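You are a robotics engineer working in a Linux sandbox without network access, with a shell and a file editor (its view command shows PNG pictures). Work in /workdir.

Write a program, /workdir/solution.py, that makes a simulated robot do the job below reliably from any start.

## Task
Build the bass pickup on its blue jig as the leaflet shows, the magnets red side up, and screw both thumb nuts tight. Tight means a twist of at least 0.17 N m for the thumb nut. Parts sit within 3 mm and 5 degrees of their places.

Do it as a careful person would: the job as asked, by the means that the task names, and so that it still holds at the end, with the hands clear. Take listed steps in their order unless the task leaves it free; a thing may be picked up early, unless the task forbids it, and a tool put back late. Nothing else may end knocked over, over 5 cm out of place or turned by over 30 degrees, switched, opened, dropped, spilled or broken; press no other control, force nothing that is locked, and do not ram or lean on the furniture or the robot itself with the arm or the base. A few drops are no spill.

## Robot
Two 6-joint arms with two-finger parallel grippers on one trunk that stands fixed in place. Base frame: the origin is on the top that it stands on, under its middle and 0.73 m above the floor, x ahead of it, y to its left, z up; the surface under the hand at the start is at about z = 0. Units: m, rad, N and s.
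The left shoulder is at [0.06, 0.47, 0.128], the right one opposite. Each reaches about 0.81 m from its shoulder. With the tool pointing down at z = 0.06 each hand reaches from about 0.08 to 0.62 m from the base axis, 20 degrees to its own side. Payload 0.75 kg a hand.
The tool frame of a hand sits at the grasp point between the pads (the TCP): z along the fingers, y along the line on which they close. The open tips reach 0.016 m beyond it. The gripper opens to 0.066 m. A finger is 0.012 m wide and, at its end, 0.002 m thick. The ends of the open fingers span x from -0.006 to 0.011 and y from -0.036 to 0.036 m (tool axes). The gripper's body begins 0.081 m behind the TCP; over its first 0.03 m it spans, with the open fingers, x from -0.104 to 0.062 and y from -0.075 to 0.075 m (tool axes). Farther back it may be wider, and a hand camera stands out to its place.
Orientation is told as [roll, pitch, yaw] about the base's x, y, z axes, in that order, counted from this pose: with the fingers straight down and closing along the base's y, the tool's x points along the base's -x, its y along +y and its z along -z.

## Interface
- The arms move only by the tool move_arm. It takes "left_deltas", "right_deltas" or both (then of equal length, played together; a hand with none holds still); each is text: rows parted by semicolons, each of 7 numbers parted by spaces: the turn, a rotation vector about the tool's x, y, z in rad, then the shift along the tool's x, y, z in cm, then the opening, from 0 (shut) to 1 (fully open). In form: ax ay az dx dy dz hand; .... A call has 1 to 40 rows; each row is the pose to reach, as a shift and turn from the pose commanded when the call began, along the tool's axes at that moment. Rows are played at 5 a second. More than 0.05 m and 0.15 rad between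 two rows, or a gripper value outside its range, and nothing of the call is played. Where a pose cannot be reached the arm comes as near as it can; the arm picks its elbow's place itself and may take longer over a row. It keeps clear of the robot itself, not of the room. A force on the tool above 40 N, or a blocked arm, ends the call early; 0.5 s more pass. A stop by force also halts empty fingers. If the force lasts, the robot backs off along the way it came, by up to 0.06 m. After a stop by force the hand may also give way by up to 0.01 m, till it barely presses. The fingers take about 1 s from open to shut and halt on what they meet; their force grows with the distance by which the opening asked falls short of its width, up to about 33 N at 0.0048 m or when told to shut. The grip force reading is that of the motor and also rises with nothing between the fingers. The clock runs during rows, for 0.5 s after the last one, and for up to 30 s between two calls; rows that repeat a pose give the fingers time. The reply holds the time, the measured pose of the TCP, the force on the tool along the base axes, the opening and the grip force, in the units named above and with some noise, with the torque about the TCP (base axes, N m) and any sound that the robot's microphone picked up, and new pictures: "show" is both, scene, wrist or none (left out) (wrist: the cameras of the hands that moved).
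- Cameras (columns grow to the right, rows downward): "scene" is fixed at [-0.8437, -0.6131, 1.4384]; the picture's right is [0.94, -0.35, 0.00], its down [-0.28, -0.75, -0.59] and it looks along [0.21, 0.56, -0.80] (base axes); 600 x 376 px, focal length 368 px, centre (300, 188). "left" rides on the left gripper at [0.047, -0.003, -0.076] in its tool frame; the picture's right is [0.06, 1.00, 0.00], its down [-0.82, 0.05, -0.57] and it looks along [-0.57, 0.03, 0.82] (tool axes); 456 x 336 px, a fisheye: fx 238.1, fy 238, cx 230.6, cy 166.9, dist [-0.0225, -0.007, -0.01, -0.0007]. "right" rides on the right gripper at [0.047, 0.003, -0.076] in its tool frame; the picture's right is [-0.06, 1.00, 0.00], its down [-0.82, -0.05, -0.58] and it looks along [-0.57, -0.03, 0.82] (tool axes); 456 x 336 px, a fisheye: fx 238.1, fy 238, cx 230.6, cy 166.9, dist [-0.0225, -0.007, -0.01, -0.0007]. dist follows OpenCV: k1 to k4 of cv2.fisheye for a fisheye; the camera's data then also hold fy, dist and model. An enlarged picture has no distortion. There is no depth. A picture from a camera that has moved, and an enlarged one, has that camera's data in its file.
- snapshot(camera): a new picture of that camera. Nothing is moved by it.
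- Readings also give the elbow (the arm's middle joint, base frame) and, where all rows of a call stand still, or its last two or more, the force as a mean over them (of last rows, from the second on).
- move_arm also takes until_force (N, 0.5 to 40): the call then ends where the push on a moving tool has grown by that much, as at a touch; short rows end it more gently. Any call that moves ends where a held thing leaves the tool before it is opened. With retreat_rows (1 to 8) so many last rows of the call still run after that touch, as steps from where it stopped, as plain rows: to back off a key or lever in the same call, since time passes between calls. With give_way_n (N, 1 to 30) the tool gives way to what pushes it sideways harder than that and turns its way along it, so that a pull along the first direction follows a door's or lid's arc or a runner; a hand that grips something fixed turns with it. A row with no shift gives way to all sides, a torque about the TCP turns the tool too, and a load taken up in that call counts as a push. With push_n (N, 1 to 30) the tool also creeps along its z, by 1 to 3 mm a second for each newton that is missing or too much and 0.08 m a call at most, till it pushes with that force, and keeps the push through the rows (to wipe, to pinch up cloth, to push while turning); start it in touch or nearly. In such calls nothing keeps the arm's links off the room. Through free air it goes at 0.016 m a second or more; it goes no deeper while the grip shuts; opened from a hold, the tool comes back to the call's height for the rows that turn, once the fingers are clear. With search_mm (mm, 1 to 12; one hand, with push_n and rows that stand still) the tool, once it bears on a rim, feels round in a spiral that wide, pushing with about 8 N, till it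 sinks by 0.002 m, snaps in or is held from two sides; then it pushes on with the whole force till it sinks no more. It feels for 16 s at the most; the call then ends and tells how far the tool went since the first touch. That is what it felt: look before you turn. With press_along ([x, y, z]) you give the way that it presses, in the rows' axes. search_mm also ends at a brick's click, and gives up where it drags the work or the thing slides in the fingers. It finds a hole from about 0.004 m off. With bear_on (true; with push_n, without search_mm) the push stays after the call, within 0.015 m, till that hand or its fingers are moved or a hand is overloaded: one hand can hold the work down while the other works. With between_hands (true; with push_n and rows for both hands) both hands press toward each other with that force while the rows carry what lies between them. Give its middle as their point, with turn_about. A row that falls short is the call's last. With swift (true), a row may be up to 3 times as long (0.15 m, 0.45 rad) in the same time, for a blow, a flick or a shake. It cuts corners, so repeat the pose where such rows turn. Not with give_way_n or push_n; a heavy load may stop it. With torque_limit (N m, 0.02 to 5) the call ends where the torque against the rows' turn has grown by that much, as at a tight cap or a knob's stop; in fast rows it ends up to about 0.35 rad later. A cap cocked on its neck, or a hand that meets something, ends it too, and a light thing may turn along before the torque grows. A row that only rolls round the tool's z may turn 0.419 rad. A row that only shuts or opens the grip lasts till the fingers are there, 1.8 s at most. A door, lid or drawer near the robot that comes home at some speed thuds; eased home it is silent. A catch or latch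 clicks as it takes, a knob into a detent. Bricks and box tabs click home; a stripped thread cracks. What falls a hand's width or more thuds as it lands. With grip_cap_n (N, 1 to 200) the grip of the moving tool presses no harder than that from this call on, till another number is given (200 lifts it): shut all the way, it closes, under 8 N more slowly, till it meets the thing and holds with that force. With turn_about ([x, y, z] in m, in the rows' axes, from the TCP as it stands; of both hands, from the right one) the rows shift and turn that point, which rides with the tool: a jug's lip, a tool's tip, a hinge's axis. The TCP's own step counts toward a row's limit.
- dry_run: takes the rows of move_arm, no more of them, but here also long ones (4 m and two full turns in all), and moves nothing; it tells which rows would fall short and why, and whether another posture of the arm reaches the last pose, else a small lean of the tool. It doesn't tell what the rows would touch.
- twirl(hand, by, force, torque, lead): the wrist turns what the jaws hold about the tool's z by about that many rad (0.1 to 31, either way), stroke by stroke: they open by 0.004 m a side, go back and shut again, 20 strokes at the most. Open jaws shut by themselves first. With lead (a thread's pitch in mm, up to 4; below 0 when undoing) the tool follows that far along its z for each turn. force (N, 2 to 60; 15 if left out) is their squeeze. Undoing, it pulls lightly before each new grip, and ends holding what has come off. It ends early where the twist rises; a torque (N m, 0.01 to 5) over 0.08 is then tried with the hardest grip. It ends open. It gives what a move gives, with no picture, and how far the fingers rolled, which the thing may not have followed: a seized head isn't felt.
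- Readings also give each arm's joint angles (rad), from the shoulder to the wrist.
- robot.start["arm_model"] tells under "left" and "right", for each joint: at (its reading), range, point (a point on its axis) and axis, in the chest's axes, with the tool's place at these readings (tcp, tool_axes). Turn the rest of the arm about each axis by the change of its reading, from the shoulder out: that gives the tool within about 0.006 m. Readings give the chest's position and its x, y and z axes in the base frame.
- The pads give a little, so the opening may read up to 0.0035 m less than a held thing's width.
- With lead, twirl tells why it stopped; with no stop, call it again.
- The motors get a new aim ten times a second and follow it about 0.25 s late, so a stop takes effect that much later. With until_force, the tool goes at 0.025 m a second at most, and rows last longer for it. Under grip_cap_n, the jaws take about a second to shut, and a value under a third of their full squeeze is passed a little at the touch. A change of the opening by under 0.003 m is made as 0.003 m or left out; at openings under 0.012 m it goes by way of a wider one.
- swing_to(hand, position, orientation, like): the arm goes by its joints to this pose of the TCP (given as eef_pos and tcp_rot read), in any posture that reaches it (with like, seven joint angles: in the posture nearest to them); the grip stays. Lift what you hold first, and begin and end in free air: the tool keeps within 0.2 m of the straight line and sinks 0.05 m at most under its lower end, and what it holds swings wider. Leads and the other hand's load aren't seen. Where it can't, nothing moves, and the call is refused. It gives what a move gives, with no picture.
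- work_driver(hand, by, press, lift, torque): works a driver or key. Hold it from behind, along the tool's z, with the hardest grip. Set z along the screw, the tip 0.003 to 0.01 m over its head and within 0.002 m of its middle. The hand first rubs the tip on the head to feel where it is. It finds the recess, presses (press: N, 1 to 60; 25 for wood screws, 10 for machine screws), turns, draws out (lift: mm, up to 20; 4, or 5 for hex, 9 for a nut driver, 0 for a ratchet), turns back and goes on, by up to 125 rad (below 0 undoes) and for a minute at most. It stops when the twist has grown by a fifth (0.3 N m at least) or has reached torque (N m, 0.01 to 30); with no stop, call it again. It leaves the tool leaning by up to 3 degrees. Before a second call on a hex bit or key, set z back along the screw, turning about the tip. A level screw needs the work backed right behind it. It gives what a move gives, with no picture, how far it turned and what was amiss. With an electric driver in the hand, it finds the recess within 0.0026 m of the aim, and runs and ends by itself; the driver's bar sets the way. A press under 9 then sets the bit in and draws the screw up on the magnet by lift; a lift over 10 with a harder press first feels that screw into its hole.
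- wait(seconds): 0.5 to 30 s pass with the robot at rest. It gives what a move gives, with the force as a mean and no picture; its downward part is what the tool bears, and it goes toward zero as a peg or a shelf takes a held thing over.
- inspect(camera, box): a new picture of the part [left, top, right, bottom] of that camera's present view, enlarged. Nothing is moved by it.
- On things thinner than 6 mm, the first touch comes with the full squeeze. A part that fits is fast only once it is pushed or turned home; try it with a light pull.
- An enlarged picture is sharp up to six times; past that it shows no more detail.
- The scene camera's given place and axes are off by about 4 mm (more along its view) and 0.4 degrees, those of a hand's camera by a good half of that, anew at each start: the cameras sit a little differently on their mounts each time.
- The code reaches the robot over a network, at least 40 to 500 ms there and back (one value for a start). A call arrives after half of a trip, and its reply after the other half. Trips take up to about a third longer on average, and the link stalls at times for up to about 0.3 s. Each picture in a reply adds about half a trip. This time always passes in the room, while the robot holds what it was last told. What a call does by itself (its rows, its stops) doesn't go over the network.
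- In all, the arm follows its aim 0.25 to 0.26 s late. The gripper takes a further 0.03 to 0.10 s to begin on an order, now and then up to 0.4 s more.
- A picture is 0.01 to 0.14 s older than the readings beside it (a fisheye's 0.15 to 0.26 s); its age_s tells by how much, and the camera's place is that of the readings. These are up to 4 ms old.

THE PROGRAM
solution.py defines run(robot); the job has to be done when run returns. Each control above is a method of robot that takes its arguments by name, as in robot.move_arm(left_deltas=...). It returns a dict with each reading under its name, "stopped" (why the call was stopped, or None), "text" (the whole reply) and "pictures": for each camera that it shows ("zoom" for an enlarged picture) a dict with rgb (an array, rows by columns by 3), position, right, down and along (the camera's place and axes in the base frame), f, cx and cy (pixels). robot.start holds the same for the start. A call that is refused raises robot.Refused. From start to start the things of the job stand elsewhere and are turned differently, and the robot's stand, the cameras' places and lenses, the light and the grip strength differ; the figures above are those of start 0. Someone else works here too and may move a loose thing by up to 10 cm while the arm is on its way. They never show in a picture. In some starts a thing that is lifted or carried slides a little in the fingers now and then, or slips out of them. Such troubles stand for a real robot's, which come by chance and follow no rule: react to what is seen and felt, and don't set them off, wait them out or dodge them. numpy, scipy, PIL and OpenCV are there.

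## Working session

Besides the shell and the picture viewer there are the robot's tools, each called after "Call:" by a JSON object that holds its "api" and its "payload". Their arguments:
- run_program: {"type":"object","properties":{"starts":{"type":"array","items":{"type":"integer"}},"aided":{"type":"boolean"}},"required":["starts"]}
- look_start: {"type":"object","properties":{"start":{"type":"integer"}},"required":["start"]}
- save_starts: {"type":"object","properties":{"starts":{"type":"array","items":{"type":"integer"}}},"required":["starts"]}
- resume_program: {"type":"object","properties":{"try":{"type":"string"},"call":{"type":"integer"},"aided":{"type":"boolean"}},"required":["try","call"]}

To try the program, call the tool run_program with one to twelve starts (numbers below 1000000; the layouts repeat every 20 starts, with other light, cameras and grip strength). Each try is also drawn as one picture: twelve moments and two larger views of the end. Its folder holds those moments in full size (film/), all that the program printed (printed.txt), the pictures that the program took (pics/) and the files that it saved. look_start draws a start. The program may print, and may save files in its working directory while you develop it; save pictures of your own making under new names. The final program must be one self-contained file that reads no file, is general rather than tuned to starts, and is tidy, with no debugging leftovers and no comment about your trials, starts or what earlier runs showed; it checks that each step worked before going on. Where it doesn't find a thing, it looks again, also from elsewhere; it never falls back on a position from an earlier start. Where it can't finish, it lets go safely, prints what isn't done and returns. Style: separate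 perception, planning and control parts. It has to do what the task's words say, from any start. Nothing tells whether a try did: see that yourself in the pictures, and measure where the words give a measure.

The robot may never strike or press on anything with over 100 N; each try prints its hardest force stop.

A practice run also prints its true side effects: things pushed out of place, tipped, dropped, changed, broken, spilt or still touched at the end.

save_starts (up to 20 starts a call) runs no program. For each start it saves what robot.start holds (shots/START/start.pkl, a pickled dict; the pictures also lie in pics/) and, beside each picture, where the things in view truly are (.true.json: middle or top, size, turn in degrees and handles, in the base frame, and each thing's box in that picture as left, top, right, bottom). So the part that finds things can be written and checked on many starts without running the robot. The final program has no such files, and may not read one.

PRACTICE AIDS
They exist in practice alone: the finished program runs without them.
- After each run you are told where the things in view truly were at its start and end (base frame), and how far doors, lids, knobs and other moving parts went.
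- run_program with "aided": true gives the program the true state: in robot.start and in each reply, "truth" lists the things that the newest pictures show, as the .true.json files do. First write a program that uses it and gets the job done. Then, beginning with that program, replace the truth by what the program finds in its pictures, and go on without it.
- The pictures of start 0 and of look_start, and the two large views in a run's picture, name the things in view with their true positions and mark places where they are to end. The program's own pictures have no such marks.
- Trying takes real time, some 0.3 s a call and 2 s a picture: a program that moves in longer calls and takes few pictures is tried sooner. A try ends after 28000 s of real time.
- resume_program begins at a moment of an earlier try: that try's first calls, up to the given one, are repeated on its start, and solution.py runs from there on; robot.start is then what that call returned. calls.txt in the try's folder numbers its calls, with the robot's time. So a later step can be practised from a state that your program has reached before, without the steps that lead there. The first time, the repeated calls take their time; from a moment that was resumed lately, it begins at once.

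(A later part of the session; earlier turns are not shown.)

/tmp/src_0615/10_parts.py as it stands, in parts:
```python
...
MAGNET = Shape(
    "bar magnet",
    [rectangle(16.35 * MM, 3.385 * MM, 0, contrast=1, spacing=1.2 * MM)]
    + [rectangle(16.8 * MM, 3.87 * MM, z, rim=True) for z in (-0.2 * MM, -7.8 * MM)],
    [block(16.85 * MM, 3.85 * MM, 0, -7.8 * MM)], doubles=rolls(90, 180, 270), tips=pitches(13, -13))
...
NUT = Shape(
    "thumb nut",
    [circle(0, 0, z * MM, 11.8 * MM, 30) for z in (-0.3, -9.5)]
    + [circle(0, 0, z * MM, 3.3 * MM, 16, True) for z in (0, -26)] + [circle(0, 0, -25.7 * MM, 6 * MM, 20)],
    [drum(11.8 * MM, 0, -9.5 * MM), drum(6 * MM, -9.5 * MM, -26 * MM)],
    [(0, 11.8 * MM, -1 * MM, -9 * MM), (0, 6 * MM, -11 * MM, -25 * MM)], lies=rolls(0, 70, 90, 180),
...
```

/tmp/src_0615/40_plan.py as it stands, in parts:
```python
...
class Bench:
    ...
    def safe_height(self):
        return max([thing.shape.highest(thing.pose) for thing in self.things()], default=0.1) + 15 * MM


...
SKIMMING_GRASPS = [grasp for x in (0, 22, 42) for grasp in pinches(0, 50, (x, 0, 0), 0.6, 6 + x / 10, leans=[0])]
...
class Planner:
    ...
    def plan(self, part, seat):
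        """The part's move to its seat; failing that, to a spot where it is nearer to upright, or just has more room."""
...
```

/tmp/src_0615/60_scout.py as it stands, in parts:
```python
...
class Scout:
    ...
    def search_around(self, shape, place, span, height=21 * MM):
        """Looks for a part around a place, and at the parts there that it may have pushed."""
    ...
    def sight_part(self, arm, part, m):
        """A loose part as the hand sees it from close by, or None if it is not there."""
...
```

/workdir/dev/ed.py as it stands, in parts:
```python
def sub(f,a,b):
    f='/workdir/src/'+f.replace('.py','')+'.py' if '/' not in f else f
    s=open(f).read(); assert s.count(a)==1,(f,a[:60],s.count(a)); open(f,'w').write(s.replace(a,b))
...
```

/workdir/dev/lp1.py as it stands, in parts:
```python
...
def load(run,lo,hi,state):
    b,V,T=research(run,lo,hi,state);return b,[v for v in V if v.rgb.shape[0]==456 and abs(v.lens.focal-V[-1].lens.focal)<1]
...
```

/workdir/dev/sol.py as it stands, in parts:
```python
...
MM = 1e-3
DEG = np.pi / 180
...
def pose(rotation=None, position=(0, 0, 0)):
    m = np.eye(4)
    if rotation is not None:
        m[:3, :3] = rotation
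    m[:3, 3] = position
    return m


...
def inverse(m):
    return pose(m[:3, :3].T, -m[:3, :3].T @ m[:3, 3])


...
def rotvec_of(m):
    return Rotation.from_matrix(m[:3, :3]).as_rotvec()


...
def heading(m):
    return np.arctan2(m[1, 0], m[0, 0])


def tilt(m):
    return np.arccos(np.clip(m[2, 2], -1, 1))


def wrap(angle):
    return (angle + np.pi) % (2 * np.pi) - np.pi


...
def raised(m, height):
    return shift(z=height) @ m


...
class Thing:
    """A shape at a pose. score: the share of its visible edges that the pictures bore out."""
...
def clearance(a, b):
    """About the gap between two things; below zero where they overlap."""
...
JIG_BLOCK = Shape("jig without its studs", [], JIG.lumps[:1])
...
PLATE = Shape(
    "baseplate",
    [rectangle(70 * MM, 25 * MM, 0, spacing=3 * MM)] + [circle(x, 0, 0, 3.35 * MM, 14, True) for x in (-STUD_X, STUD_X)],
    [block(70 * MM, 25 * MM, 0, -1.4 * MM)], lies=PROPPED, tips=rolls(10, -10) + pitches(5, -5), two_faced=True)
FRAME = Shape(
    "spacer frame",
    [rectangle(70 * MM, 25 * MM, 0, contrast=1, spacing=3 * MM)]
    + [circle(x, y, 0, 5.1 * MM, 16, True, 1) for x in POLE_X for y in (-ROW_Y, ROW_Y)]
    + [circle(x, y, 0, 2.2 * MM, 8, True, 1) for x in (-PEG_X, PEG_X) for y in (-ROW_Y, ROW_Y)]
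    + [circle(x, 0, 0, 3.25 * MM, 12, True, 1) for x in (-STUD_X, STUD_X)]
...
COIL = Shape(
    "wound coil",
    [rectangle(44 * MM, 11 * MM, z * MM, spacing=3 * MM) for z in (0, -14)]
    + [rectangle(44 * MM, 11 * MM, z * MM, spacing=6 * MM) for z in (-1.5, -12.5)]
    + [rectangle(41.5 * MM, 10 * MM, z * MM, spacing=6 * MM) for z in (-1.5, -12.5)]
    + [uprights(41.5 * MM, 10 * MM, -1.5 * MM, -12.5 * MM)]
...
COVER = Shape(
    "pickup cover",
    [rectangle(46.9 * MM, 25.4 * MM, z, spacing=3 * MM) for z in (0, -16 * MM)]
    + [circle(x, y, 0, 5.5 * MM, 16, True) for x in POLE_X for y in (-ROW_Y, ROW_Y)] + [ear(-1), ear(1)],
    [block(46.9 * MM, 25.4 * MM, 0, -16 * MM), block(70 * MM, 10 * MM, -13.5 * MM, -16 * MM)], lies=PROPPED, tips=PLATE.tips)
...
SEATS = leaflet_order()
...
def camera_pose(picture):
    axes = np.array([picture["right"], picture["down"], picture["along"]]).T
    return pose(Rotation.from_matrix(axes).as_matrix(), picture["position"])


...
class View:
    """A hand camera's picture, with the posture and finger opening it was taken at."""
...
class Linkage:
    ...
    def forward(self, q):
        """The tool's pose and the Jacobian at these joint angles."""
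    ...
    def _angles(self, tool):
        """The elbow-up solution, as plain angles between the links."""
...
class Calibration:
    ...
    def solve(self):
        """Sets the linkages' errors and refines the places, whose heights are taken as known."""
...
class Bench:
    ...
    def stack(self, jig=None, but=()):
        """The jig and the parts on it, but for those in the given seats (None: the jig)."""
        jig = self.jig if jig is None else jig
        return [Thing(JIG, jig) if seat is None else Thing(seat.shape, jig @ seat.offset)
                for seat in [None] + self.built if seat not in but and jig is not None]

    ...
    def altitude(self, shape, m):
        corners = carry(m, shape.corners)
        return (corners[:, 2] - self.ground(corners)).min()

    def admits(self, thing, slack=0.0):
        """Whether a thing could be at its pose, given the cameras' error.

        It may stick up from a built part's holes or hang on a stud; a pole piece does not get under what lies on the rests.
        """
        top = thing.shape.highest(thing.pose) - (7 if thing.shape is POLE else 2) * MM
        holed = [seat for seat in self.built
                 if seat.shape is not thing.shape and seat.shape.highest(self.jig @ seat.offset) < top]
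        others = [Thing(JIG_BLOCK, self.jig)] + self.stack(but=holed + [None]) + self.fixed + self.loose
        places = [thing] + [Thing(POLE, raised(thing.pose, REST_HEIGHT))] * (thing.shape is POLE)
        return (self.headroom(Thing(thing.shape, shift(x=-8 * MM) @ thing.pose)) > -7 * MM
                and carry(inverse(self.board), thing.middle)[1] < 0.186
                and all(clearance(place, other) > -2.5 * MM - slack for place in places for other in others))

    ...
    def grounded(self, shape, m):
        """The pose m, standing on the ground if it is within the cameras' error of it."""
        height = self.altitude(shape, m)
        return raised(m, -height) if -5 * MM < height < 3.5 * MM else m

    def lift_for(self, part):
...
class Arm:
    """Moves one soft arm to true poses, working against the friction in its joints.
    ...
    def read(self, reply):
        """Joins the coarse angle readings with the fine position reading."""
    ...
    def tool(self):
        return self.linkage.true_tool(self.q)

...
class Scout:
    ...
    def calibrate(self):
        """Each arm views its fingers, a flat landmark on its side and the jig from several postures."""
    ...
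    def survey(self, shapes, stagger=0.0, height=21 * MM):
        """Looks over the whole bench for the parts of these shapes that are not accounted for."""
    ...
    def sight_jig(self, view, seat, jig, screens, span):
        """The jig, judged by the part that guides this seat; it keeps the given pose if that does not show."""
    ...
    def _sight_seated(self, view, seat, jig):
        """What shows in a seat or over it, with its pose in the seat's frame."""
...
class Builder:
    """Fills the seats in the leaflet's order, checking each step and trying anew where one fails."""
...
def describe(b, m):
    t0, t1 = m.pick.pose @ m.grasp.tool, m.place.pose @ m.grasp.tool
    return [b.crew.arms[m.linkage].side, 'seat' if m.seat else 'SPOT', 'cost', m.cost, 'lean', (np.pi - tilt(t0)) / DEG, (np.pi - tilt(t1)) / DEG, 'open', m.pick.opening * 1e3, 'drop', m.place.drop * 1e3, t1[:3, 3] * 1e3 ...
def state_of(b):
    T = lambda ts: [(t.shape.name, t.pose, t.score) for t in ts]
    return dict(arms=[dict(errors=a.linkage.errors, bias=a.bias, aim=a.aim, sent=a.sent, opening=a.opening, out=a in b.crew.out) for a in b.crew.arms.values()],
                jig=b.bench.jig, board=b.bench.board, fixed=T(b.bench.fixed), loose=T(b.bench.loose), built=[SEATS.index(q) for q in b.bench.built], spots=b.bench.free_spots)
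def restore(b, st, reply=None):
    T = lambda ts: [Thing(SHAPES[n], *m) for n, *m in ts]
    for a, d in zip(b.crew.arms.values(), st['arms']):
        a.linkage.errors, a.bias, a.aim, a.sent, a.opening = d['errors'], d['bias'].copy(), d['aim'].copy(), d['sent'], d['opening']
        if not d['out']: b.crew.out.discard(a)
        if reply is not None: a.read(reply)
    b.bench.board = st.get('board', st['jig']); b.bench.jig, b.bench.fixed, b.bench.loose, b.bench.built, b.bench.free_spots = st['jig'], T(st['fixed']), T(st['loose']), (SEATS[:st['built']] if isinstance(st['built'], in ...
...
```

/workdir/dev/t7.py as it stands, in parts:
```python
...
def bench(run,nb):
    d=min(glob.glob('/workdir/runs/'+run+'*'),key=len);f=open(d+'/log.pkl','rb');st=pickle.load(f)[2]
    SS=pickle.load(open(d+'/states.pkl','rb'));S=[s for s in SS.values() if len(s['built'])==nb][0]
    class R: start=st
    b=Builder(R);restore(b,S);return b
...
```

View /workdir/view/a.png

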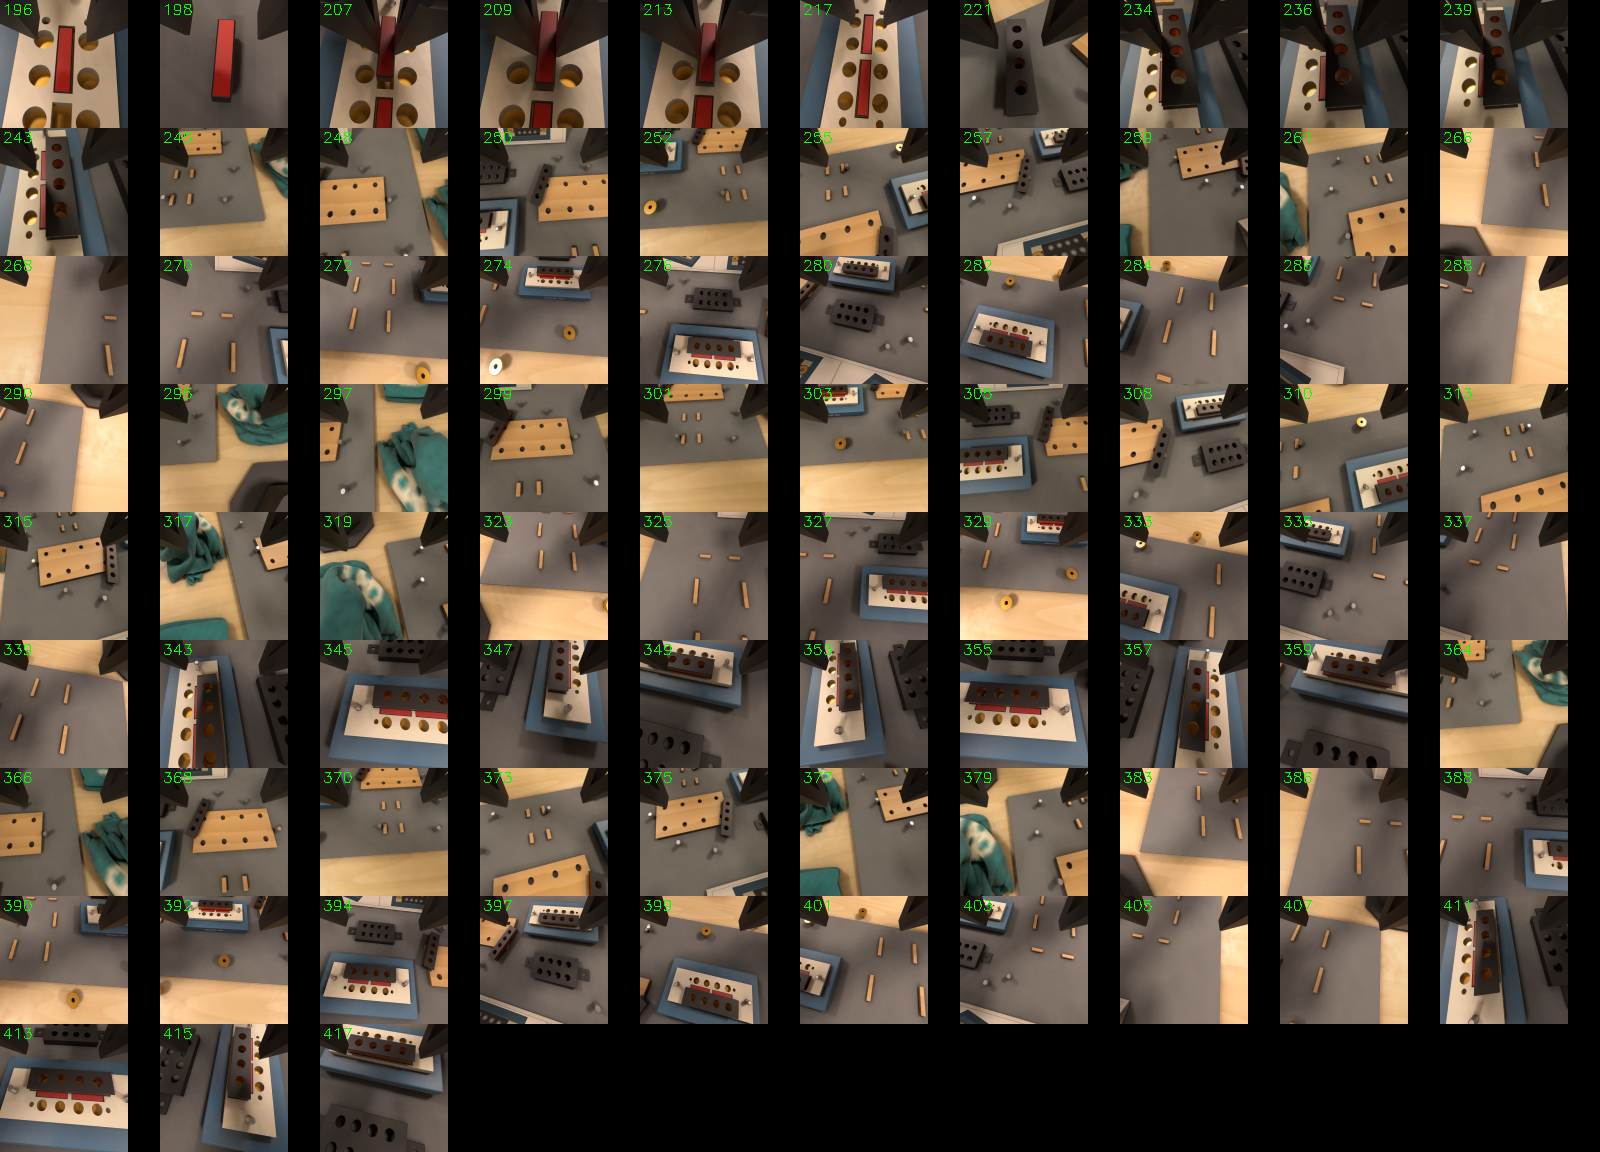

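View /workdir/view/b.png

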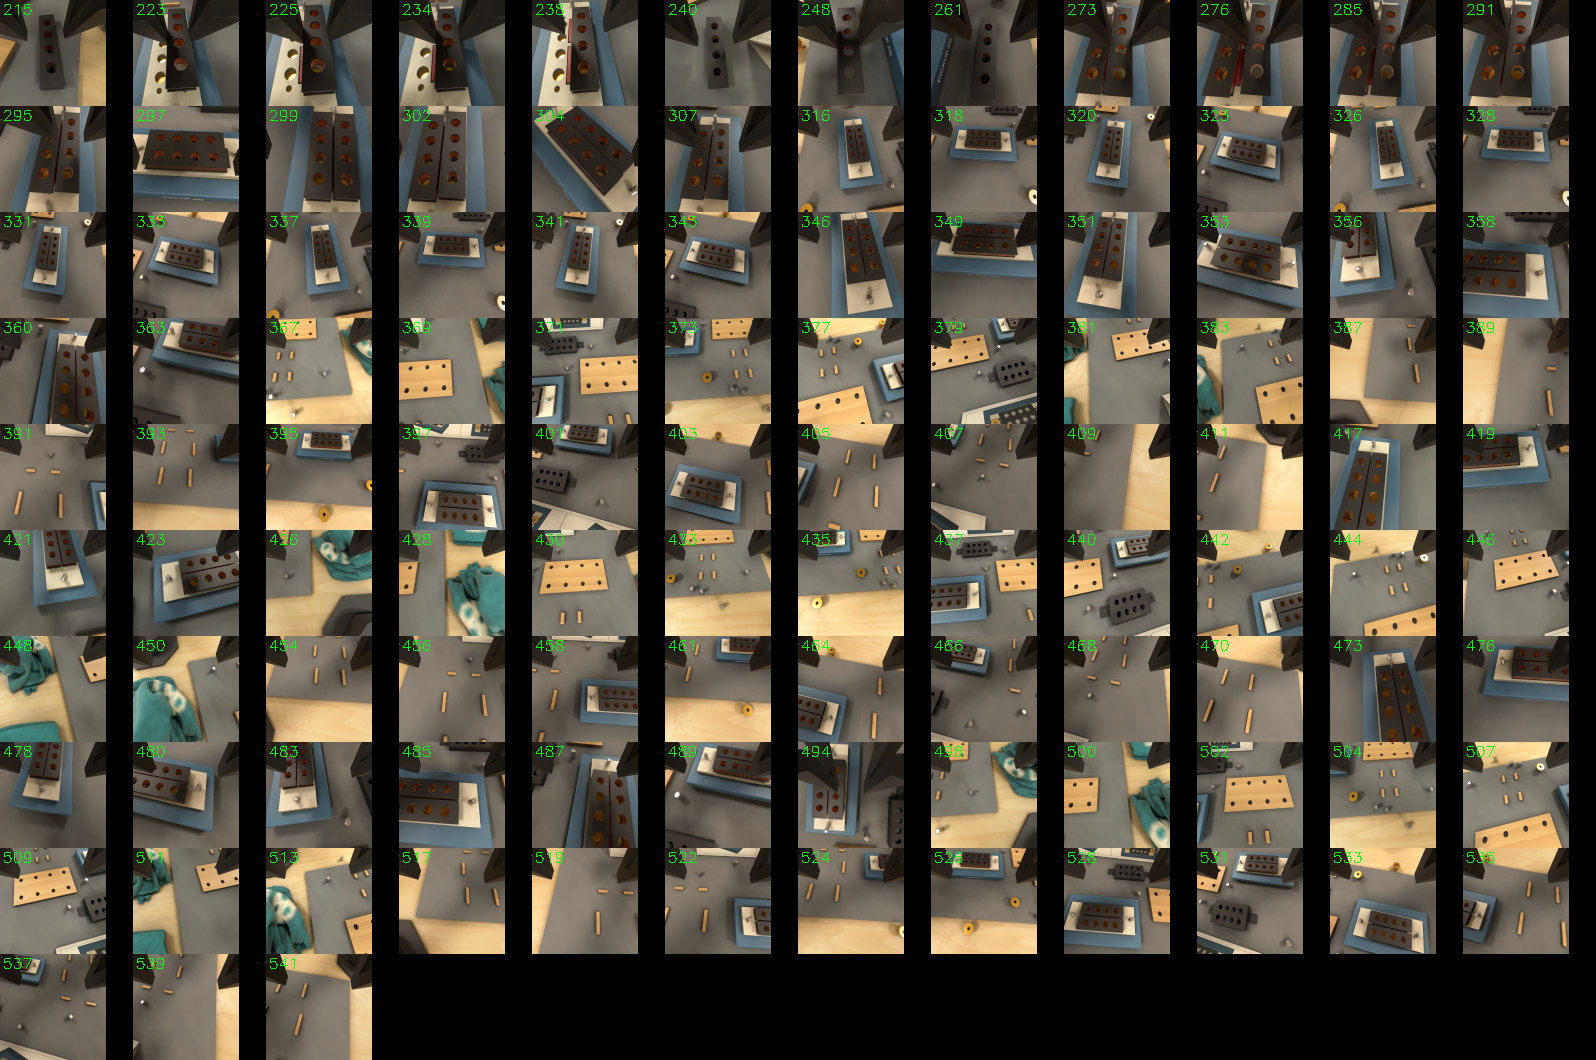

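View /workdir/view/c.png

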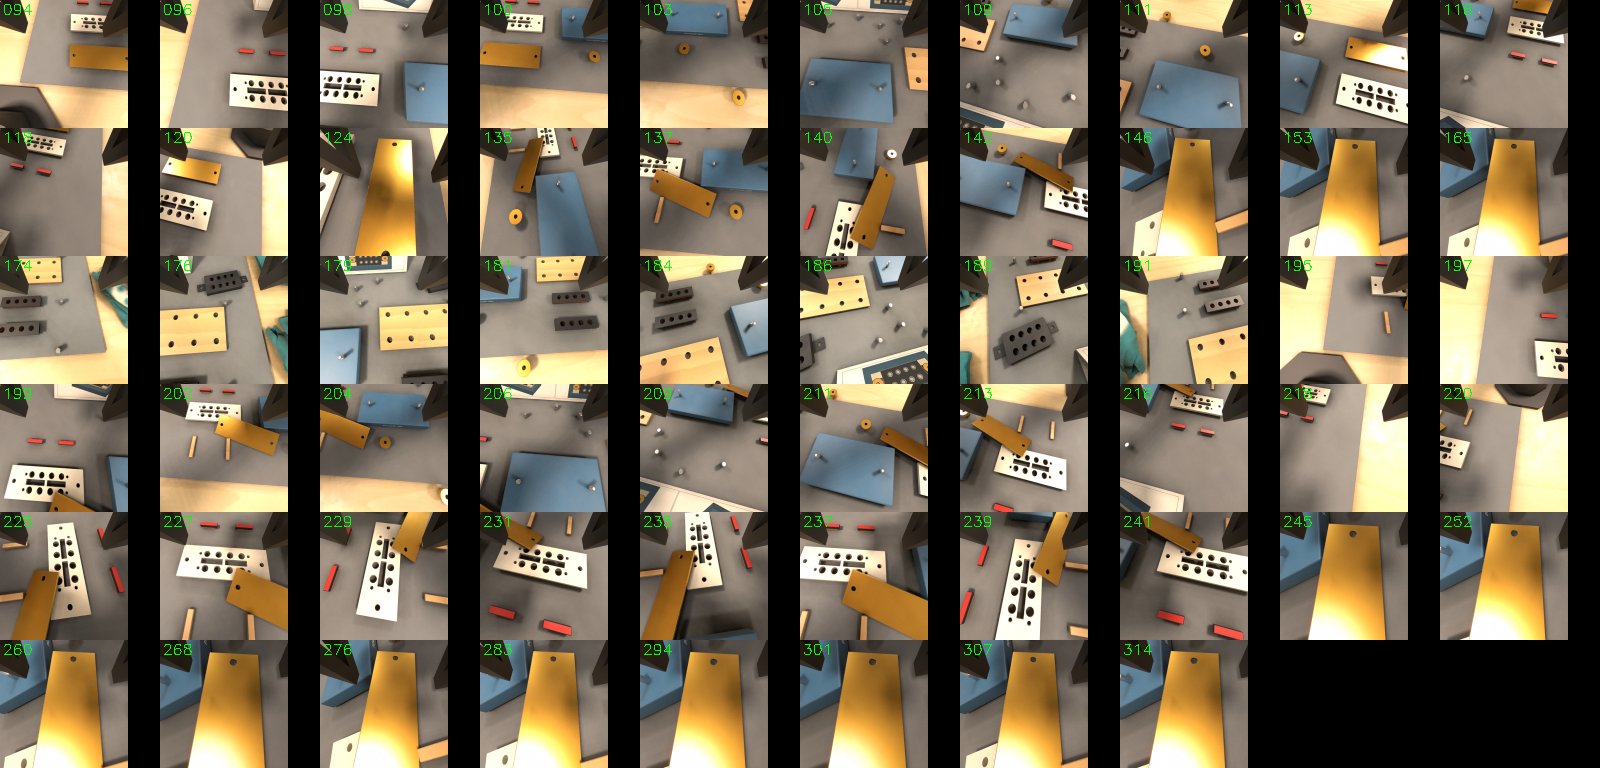

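Call:
{"api": "save_starts", "payload": {"starts": [111,112,119]}}

```text
shots/111: start.pkl, pics/000_scene.true.json, pics/000_right.true.json, pics/000_left.true.json
shots/112: start.pkl, pics/000_scene.true.json, pics/000_right.true.json, pics/000_left.true.json
shots/119: start.pkl, pics/000_scene.true.json, pics/000_right.true.json, pics/000_left.true.json
```

```bash
cd /workdir/dev; cat > rp2.py <<'EOF'
"""Perception replay of a final-build run from its saved pictures."""
import sys,glob,json,pickle,os
from sol import *
import sol
def pics(run):
    out={}
    for f in sorted(glob.glob(f'/workdir/runs/{run}/pics/*_zoom.png')):
        d=json.load(open(f[:-3]+'json')); d['rgb']=cv2.imread(f)[...,::-1].copy(); out[int(os.path.basename(f)[:3])]=d
    return out
def view_of(arm,pic,width=0.066):
    L=arm.linkage; tool=camera_pose(pic)@inverse(L.mount); q=wrap(L.origin+L.signs*L._angles(tool))
    for _ in range(3):
        m,J=L.forward(q); q=q+np.linalg.solve(J,np.r_[tool[:3,3]-m[:3,3],rotvec_of(tool@inverse(m))])
    arm.q=q; arm.width=width
    return View(pic,L,q.copy(),width)
class R:
    class Refused(Exception): pass
def builder(s):
    r=R(); r.start=pickle.load(open(f'/workdir/shots/{s}/start.pkl','rb')); b=Builder(r); b.pics=pics(f'028_start{s}'); b.queue=list(b.pics)
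    def travel(arm,q,width=None):
        if width is not None: arm.width=width
        return q is not None
    b.crew.travel=travel
    def photo(arm,box=None):
        n=b.queue.pop(0); v=view_of(arm,b.pics[n],arm.width); v.n=n; return v
    Arm.photograph=photo
    f=f'/tmp/cal{s}.pkl'
    if os.path.exists(f): st,b.queue=pickle.load(open(f,'rb')); restore(b,st)
    else: b.scout.calibrate(); pickle.dump((state_of(b),b.queue),open(f,'wb'))
    print('calibrated; next picture',b.queue[0],'jig',b.bench.jig[:3,3].round(4),'holder',b.bench.fixed[0].pose[:3,3].round(4),round(heading(b.bench.fixed[0].pose)/DEG,1))
    return b
def desc(t): return '%s %s tilt %.1f roll %.1f pitch %.1f head %.0f score %.2f'%(t.shape.name,(t.middle*1e3).round(1),tilt(t.pose)/DEG,np.arcsin(t.pose[2,1])/DEG,np.arcsin(t.pose[2,0])/DEG,heading(t.pose)/DEG,t.score)
EOF
cat > r119.py <<'EOF'
from rp2 import *
b=builder(119)
_s=sol.search
def spy(views,shape,*a):
    r=_s(views,shape,*a)
    if shape is COIL:
        pickle.dump([(v.n,[x.side for x in b.crew.arms.values() if x.linkage is v.linkage][0]) for v in views],open('/tmp/v119.pkl','wb'))
        for t in r[:8]: print('  S',desc(t),b.bench.admits(t),'clear holder %.1f'%(clearance(t,b.bench.fixed[0])*1e3))
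        print([v.n for v in views]); raise SystemExit
    return r
sol.search=spy
b.scout.survey([FRAME,COVER,PLATE,COIL])
EOF
cat > r111.py <<'EOF'
from rp2 import *
b=builder(111); b.bench.built=SEATS[:6]
for n in (295,297,299,302,304,307):
    for arm in b.crew.arms.values():
        try: v=view_of(arm,b.pics[n])
        except Exception as e: print(n,e); continue
        for seat in SEATS[4:6]:
            j=b.scout.sight_jig(v,seat,b.bench.jig,[],5*MM); f=b.scout._sight_seated(v,seat,j.pose)
            print(n,arm.side,SEATS.index(seat),'jig %.2f'%j.score,((j.pose-b.bench.jig)[:3,3]*1e3).round(1),'coil %.2f'%f.score,f.count,(f.pose[:3,3]*1e3).round(1),round(tilt(f.pose)/DEG,1))
EOF
sleep 3; ls ../shots/119 | head -3; export OMP_NUM_THREADS=1 OPENBLAS_NUM_THREADS=1; (timeout 120 python3 r119.py 2>&1 | grep -v "^  \(cal\|rec\)" | tail -22 > /tmp/r119.txt &) ; timeout 120 python3 r111.py 2>&1 | tail -26; sleep 8; cat /tmp/r119.txt
```

```text
pics
start.pkl
  seated wound coil 0.74 232 [1.2 -0.3 2.5 11.4 16.4 9.9] 5
304 left 5 jig 0.91 [-0.  -0.4 -1.8] coil 0.74 232 [ 1.2 -0.3  2.5] 1.1
  stack spacer frame 0.27 54 [-0.2 0.3 0.0 0.0 0.0 0.0]
  stack spacer frame 0.25 55 [-0.2 0.3 0.1 0.0 0.1 -0.3]
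  seated wound coil 0.24 146 [-1.7 -0.8 0.9 1.8 -0.6 3.7] 4
304 right 4 jig 0.27 [0. 0. 0.] coil 0.24 146 [-1.7 -0.8  0.9] 0.1
  stack spacer frame 0.27 54 [-0.2 0.3 0.0 0.0 0.0 0.0]
  stack spacer frame 0.25 55 [-0.2 0.3 0.1 0.0 0.1 -0.3]
  seated wound coil 0.32 232 [0.2 0.0 1.2 5.2 6.9 4.5] 5
304 right 5 jig 0.27 [0. 0. 0.] coil 0.32 232 [0.2 0.  1.2] 0.5
  stack spacer frame 0.94 59 [-0.8 0.7 -1.4 -0.8 0.8 5.8]
  stack spacer frame 0.98 64 [0.1 0.0 -0.1 -0.6 1.2 0.1]
  seated wound coil 0.79 171 [0.0 0.5 -0.6 -4.8 -1.6 -0.3] 4
307 left 4 jig 0.94 [ 0.7  0.8 -1.4] coil 0.79 171 [ 0.   0.5 -0.6] 0.3
  stack spacer frame 0.94 59 [-0.8 0.7 -1.4 -0.8 0.8 5.8]
  stack spacer frame 0.98 64 [0.1 0.0 -0.1 -0.6 1.2 0.1]
  seated wound coil 0.92 140 [1.8 -0.5 3.7 6.8 5.0 4.0] 5
307 left 5 jig 0.94 [ 0.7  0.8 -1.4] coil 0.92 140 [ 1.8 -0.5  3.7] 0.5
  stack spacer frame 0.16 80 [-5.8 5.4 -2.5 -0.0 0.1 -0.2]
  stack spacer frame 0.17 49 [0.4 3.1 0.7 -0.0 0.0 0.8]
  seated wound coil 0.21 159 [-0.2 -0.1 1.0 1.9 -17.0 6.2] 4
307 right 4 jig 0.16 [0. 0. 0.] coil 0.21 159 [-0.2 -0.1  1. ] 1.0
  stack spacer frame 0.16 80 [-5.8 5.4 -2.5 -0.0 0.1 -0.2]
  stack spacer frame 0.17 49 [0.4 3.1 0.7 -0.0 0.0 0.8]
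  seated wound coil 0.22 155 [-0.2 0.2 3.3 -0.3 -9.7 5.1] 5
307 right 5 jig 0.16 [0. 0. 0.] coil 0.22 155 [-0.2  0.2  3.3] 0.6
```

```bash
cd /workdir/dev; export OMP_NUM_THREADS=1 OPENBLAS_NUM_THREADS=1; timeout 120 python3 r111.py 2>&1 | grep " left \|calibr"; cat /tmp/r119.txt; cd ..; python3 - <<'EOF'
import cv2,numpy as np
t=[]
for n in (291,295,297,299,302,304,307,349):
    im=cv2.imread(f'runs/028_start111/pics/{n}_zoom.png')[::-1,::-1]; im=(255*(im/255.)**0.55).astype(np.uint8); s=min(400/im.shape[1],400/im.shape[0]); im=cv2.resize(im,None,fx=s,fy=s); c=np.zeros((400,400,3),np.uint8); c[:im.shape[0],:im.shape[1]]=im[:400,:400]; t.append(c)
cv2.imwrite('view/a.png',np.vstack([np.hstack(t[:4]),np.hstack(t[4:])]))
EOF
```

```text
calibrated; next picture 71 jig [0.3241 0.0352 0.04  ] holder [ 0.371  -0.1774  0.0203] 89.7
295 left 4 jig 0.87 [ 0.7  0.7 -1.5] coil 0.72 184 [ 0.   0.5 -0.5] 0.8
295 left 5 jig 0.87 [ 0.7  0.7 -1.5] coil 0.95 140 [ 2.  -0.5  3.7] 0.5
297 left 4 jig 0.69 [-2.7 -2.7 -2.3] coil 0.42 155 [-2.2  1.2  2.7] 0.3
297 left 5 jig 0.69 [-2.7 -2.7 -2.3] coil 0.36 221 [0.1 0.1 3.5] 0.5
299 left 4 jig 0.48 [ 0.1 -1.2 -1.8] coil 0.91 174 [-1.2  0.4  0. ] 0.1
299 left 5 jig 0.48 [ 0.1 -1.2 -1.8] coil 0.90 166 [ 0.6 -0.5  4.1] 0.3
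302 left 4 jig 0.98 [ 0.3  0.9 -1.5] coil 0.88 177 [-0.1  0.5 -0.4] 0.3
302 left 5 jig 0.98 [ 0.3  0.9 -1.5] coil 0.68 151 [ 1.4 -0.6  3.1] 0.7
304 left 4 jig 0.91 [-0.  -0.4 -1.8] coil 0.94 154 [-0.1  0.4 -0.3] 0.8
304 left 5 jig 0.91 [-0.  -0.4 -1.8] coil 0.74 232 [ 1.2 -0.3  2.5] 1.1
307 left 4 jig 0.94 [ 0.7  0.8 -1.4] coil 0.79 171 [ 0.   0.5 -0.6] 0.3
307 left 5 jig 0.94 [ 0.7  0.8 -1.4] coil 0.92 140 [ 1.8 -0.5  3.7] 0.5
```

View /workdir/view/a.png

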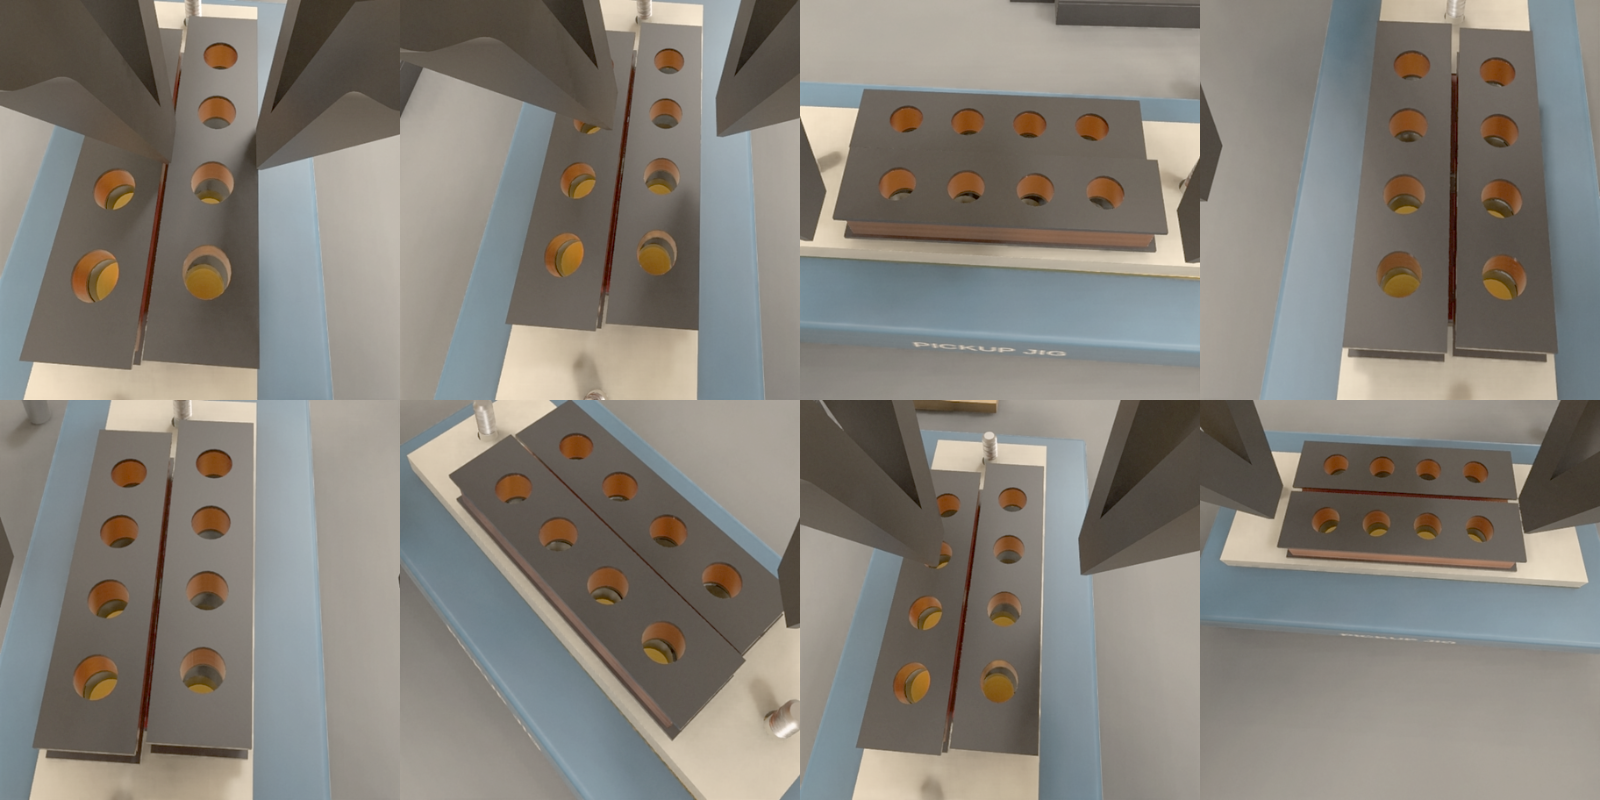

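```bash
cat /tmp/r119.txt; pgrep -af r119; cd /workdir; sed -n 96,135p runs/028_start112/calls.txt | tr '\n' ';'; cd dev;  cat > r112.py <<'EOF'
from rp2 import *
b=builder(112); sol.say=lambda *a:None
b.scout.survey([FRAME,COVER,PLATE,COIL,MAGNET,NUT])
b.bench.loose=[t for t in b.bench.loose if t.shape is not PLATE]
b.queue=[n for n in b.pics if n>=135]
arm=list(b.crew.arms.values())[0]
b.scout.search_around(PLATE,np.array([0.264,0.19,0.05]),0.11,b.bench.safe_height())
pickle.dump(state_of(b),open('/tmp/st112.pkl','wb'))
for t in b.bench.loose: print(desc(t))
part=[t for t in b.bench.loose if t.shape is PLATE][0]
m=b.planner.plan(part,SEATS[0]); print(describe(b,m), m.grasp in SKIMMING_GRASPS, m.grasp.tool[:3,3]*1e3)
for n in (146,153,165,245,252,260,268,276,283,294,301,307,314):
    b.queue=[n]; view_of(arm,b.pics[n],0.064); f=b.scout.sight_part(arm,part,part.pose)
    print(n,f and desc(f),f and 'tool in plate %s lean %.0f'%(((inverse(f.pose)@arm.tool)[:3,3]*1e3).round(1),180-tilt(inverse(f.pose)@arm.tool)/DEG))
EOF
export OMP_NUM_THREADS=1 OPENBLAS_NUM_THREADS=1; timeout 100 python3 r112.py 2>&1 | grep -v "^  " | tail -32; cat /tmp/r119.txt
```

```text
 landmark wooden holder 0.86 [0.2 -0.1 0.1 -1.8 -1.7 0.4]
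 landmark wooden holder 0.89 [-0.1 -0.1 0.2 2.9 0.8 0.1]
 landmark wooden holder 0.91 [-0.4 -0.3 0.3 3.4 0.7 -0.2]
 landmark jig 0.93 [3.0 2.6 1.5 -17.3 -0.9 19.0]
 landmark jig 0.94 [-3.2 3.9 -1.8 8.3 0.6 -2.8]
 landmark jig 0.94 [0.7 -0.3 1.1 -2.4 0.5 -1.1]
calibrated ((spacer frame [316.0 241.5 28.0]) (jig [322.1 37.6 40.1]) (wooden holder [368.8 -175.7 20.4])) ([1.0 2.0 -5.6 -23.0 2.8 -7.8 3.3 -0.1 -1.1 -3.3 -0.0 -4.2 186.7 307.8 -264.1] [-8.6 -3.1 -0.4 32.9 -20.5 -90.8 -1.0 1.2 -0.5 4.9 -5.6 -1.5 -107.2 630.0 57.4])
calibrated; next picture 65 jig [0.3221 0.0376 0.04  ] holder [ 0.3688 -0.1757  0.0204] 90.0
 stock spacer frame 20 ((0.88 316 241 24) (0.58 316 222 24) (0.57 316 260 24) (0.47 316 203 24))
 stock pickup cover 20 ((0.86 430 37 20) (0.54 430 56 20) (0.47 430 18 20))
  as frame [230.9 241.0 20.2] 0.21
  as frame [388.7 -195.9 12.3] 0.38
 stock baseplate 20 ((0.88 231 241 20) (0.80 389 -196 13) (0.49 301 8 17) (0.38 396 -240 27))
  S wound coil [396.9 -97.4  26.2] tilt 2.6 roll -2.6 pitch -0.2 head 158 score 0.83 True clear holder -1.9
  S wound coil [ 466.8 -280.3   21.5] tilt 2.0 roll -2.0 pitch 0.3 head 60 score 0.75 True clear holder 34.0
  S wound coil [ 466.3 -280.2   22.4] tilt 3.3 roll 3.3 pitch 0.3 head 60 score 0.74 True clear holder 33.3
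  S wound coil [ 476.4 -263.3   21.8] tilt 1.9 roll -1.8 pitch 0.6 head 60 score 0.57 True clear holder 34.2
  S wound coil [ 485.8 -246.9   21.9] tilt 1.6 roll -1.5 pitch 0.3 head 60 score 0.43 True clear holder 43.5
  S wound coil [335.2 210.2  18.6] tilt 90.3 roll 87.8 pitch 2.2 head 88 score 0.43 False clear holder 244.2
  S wound coil [321.3 210.9  19.1] tilt 90.0 roll 86.9 pitch 3.1 head 88 score 0.32 False clear holder 246.5
  S wound coil [335.3 183.7  19.2] tilt 90.2 roll 89.7 pitch 0.3 head 90 score 0.30 False clear holder 217.9
[65, 67, 69, 72, 76, 78, 80, 83, 88, 90, 92, 95, 97, 99, 103, 105, 107, 110, 112, 114]
96 247.8 s move_arm;97 249.4 s move_arm;98 251.2 s move_arm;99 252.9 s move_arm;100 254.7 s move_arm;101 256.7 s move_arm;102 259.5 s move_arm;103 264.4 s move_arm;104 266.8 s move_arm;105 267.1 s inspect;106 271.1 s move_arm;107 271.4 s inspect;108 275.6 s move_arm;109 276.0 s inspect;110 280.2 s move_arm;111 280.6 s inspect;112 295.6 s move_arm;113 297.6 s move_arm;114 297.9 s inspect;115 300.0 s move_arm;116 301.9 s move_arm;117 303.5 s move_arm;118 305.2 s move_arm;119 307.2 s move_arm;120 308.8 s move_arm;121 309.1 s inspect;122 311.2 s move_arm;123 312.9 s move_arm;124 314.5 s move_arm;125 316.1 s move_arm;126 317.7 s move_arm;127 319.6 s move_arm;128 321.2 s move_arm;129 322.9 s move_arm;130 324.9 s move_arm;131 326.6 s move_arm;132 326.9 s inspect;133 329.1 s move_arm;134 330.7 s move_arm;135 332.5 s move_arm; landmark wooden holder 0.86 [0.2 -0.1 0.1 -1.8 -1.7 0.4]
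 landmark wooden holder 0.89 [-0.1 -0.1 0.2 2.9 0.8 0.1]
 landmark wooden holder 0.91 [-0.4 -0.3 0.3 3.4 0.7 -0.2]
 landmark jig 0.93 [3.0 2.6 1.5 -17.3 -0.9 19.0]
 landmark jig 0.94 [-3.2 3.9 -1.8 8.3 0.6 -2.8]
 landmark jig 0.94 [0.7 -0.3 1.1 -2.4 0.5 -1.1]
calibrated ((spacer frame [316.0 241.5 28.0]) (jig [322.1 37.6 40.1]) (wooden holder [368.8 -175.7 20.4])) ([1.0 2.0 -5.6 -23.0 2.8 -7.8 3.3 -0.1 -1.1 -3.3 -0.0 -4.2 186.7 307.8 -264.1] [-8.6 -3.1 -0.4 32.9 -20.5 -90.8 -1.0 1.2 -0.5 4.9 -5.6 -1.5 -107.2 630.0 57.4])
calibrated; next picture 65 jig [0.3221 0.0376 0.04  ] holder [ 0.3688 -0.1757  0.0204] 90.0
 stock spacer frame 20 ((0.88 316 241 24) (0.58 316 222 24) (0.57 316 260 24) (0.47 316 203 24))
 stock pickup cover 20 ((0.86 430 37 20) (0.54 430 56 20) (0.47 430 18 20))
  as frame [230.9 241.0 20.2] 0.21
  as frame [388.7 -195.9 12.3] 0.38
 stock baseplate 20 ((0.88 231 241 20) (0.80 389 -196 13) (0.49 301 8 17) (0.38 396 -240 27))
  S wound coil [396.9 -97.4  26.2] tilt 2.6 roll -2.6 pitch -0.2 head 158 score 0.83 True clear holder -1.9
  S wound coil [ 466.8 -280.3   21.5] tilt 2.0 roll -2.0 pitch 0.3 head 60 score 0.75 True clear holder 34.0
  S wound coil [ 466.3 -280.2   22.4] tilt 3.3 roll 3.3 pitch 0.3 head 60 score 0.74 True clear holder 33.3
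  S wound coil [ 476.4 -263.3   21.8] tilt 1.9 roll -1.8 pitch 0.6 head 60 score 0.57 True clear holder 34.2
  S wound coil [ 485.8 -246.9   21.9] tilt 1.6 roll -1.5 pitch 0.3 head 60 score 0.43 True clear holder 43.5
  S wound coil [335.2 210.2  18.6] tilt 90.3 roll 87.8 pitch 2.2 head 88 score 0.43 False clear holder 244.2
  S wound coil [321.3 210.9  19.1] tilt 90.0 roll 86.9 pitch 3.1 head 88 score 0.32 False clear holder 246.5
  S wound coil [335.3 183.7  19.2] tilt 90.2 roll 89.7 pitch 0.3 head 90 score 0.30 False clear holder 217.9
[65, 67, 69, 72, 76, 78, 80, 83, 88, 90, 92, 95, 97, 99, 103, 105, 107, 110, 112, 114]
```

```bash
cd /workdir/dev; python3 - <<'EOF'
s=open('r112.py').read()
s=s.replace("b.scout.survey([FRAME,COVER,PLATE,COIL,MAGNET,NUT])","b.bench.loose=[Thing(FRAME,b.bench.jig.copy())]; b.bench.loose[0].pose[:3,3]+=(-0.005,0.205,-0.012); b.planner.THINKING_TIME=5")
open('r112.py','w').write(s)
EOF
cp sol.py sol_old.py; sed -i 's/^import sol$/import sol/' rp2.py; export OMP_NUM_THREADS=1 OPENBLAS_NUM_THREADS=1; (timeout 100 python3 -u r112.py > /tmp/r112.txt 2>&1 &); sleep 3
python3 - <<'EOF'
from ed import *
sub('40_plan','''        """The pose m, standing on the ground if it is within the cameras' error of it."""
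        height = self.altitude(shape, m)
        return raised(m, -height) if -5 * MM < height < 3.5 * MM else m
''','''        """The pose m, standing on the ground if it is within the cameras' error of it and no fixed thing props it up."""
        height = self.altitude(shape, m)
        standing = Thing(shape, raised(m, -height))
        propped = height > 0 and any(clearance(standing, other) < -2 * MM for other in self.fixed)
        return standing.pose if -5 * MM < height < 3.5 * MM and not propped else m
''')
sub('40_plan','''        others = [Thing(JIG_BLOCK, self.jig)] + self.stack(but=holed + [None]) + self.fixed + self.loose
''','''        fixed = [Thing(other.shape, raised(other.pose, -2 * MM * (thing.shape is COIL))) for other in self.fixed]
        others = [Thing(JIG_BLOCK, self.jig)] + self.stack(but=holed + [None]) + fixed + self.loose
''')
sub('40_plan','''        It may stick up from a built part's holes or hang on a stud; a pole piece does not get under what lies on the rests.
''','''        It may stick up from a built part's holes or hang on a stud; a coil may lie across the holder's rim;
        a pole piece does not get under what lies on the rests.
''')
EOF
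sed -n '/def check(self/,/def _sight_seated/p' ../src/60_scout.py; sleep 25; grep -v "^  " /tmp/r112.txt | cut -c1-200
```

```text
    def check(self, arm, seats, jig):
        """Checks that the seats hold their parts, from more sides where in doubt. A seat that does not
        counts as empty again, and its part is looked for."""
        seen = {seat: [] for seat in seats}
        for yaw in (None, 0.0, 1.57, -1.57, 0.8):
            if yaw is not None:
                middle = carry(jig, np.mean([seat.offset[:3, 3] for seat in seats], axis=0))
                self.crew.travel(arm, self.planner.viewpoint(arm.linkage, middle, 0.15, yaw), arm.FULL_WIDTH)
            view = arm.look_at(np.vstack([self._surroundings(seat, jig) for seat in seats]), 6 * MM)
            for seat in seats:
                seen[seat].append(self._sight_seated(view, seat, jig))
            seats = [seat for seat in seats if not self._bear_out(seen[seat], seat)]
            if not seats:
                return
        for seat in seats:
            self.bench.built.remove(seat)
        for seat in seats:
            best = max(seen[seat], key=Sighting.support)
            if best.score > self.SURE and best.pose[2, 3] > 0:
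                self.bench.loose.append(replace(best, pose=self.bench.jig @ seat.offset @ best.pose))
            else:
                self.search_around(seat.shape, carry(jig, seat.offset[:3, 3]), 0.07, self.bench.safe_height())

    def _sight_seated(self, view, seat, jig):
calibrated; next picture 71 jig [0.3242 0.0838 0.04  ] holder [ 0.3701 -0.1288  0.0203] 89.7
spacer frame [320.5 288.1  24.1] tilt 0.0 roll -0.0 pitch 0.0 head 90 score 0.83
baseplate [269.2 208.7  25.5] tilt 29.7 roll -29.7 pitch 0.4 head 72 score 0.84
['left', 'seat', 'cost', np.float64(8.620599142337532), 'lean', np.float64(29.66160401292032), np.float64(1.4787793323740617e-06), 'open', 64.0, 'drop', 0.0, array([324.19302325,  80.27840459,  56.8  
146 baseplate [269.3 209.2  25. ] tilt 31.2 roll -31.2 pitch 0.1 head 72 score 0.95 tool in plate [-6.2 -0.7 47.6] lean 2
153 baseplate [269.7 209.5  24.8] tilt 31.4 roll -31.4 pitch 0.3 head 72 score 0.91 tool in plate [-23.6   4.2  43.2] lean 1
165 baseplate [269.6 209.4  24.7] tilt 31.4 roll -31.4 pitch 0.3 head 72 score 0.92 tool in plate [-22.5   1.5  43.8] lean 1
245 baseplate [269.9 209.7  24. ] tilt 31.7 roll -31.7 pitch -0.6 head 72 score 0.91 tool in plate [-45.2   0.1  49.5] lean 0
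252 baseplate [269.9 209.5  23.9] tilt 31.7 roll -31.7 pitch -0.5 head 72 score 0.92 tool in plate [-42.3   1.4  44.4] lean 1
260 baseplate [270.1 209.7  24.3] tilt 31.6 roll -31.6 pitch -0.5 head 72 score 0.95 tool in plate [-27.5  -1.6  47.9] lean 0
268 baseplate [269.8 209.8  23.8] tilt 31.7 roll -31.7 pitch -0.6 head 72 score 0.91 tool in plate [-44.4   2.4  42.6] lean 1
276 baseplate [269.4 209.1  24.8] tilt 31.3 roll -31.3 pitch 0.2 head 72 score 0.94 tool in plate [-17.3   3.3  42.8] lean 0
283 baseplate [270.1 209.5  23.9] tilt 31.5 roll -31.5 pitch -0.6 head 72 score 0.95 tool in plate [-26.1   0.1  45.1] lean 1
294 baseplate [270.  209.6  23.7] tilt 31.7 roll -31.7 pitch -0.7 head 72 score 0.92 tool in plate [-43.3  -0.3  44.9] lean 1
301 baseplate [269.9 209.5  23.8] tilt 31.8 roll -31.8 pitch -0.6 head 72 score 0.92 tool in plate [-44.   -2.7  44.8] lean 0
307 baseplate [270.  209.4  24.3] tilt 31.8 roll -31.8 pitch -0.5 head 72 score 0.94 tool in plate [-26.1  -1.7  49. ] lean 0
314 baseplate [269.9 209.7  23.9] tilt 31.8 roll -31.8 pitch -0.6 head 72 score 0.93 tool in plate [-42.    2.3  42.6] lean 1
```

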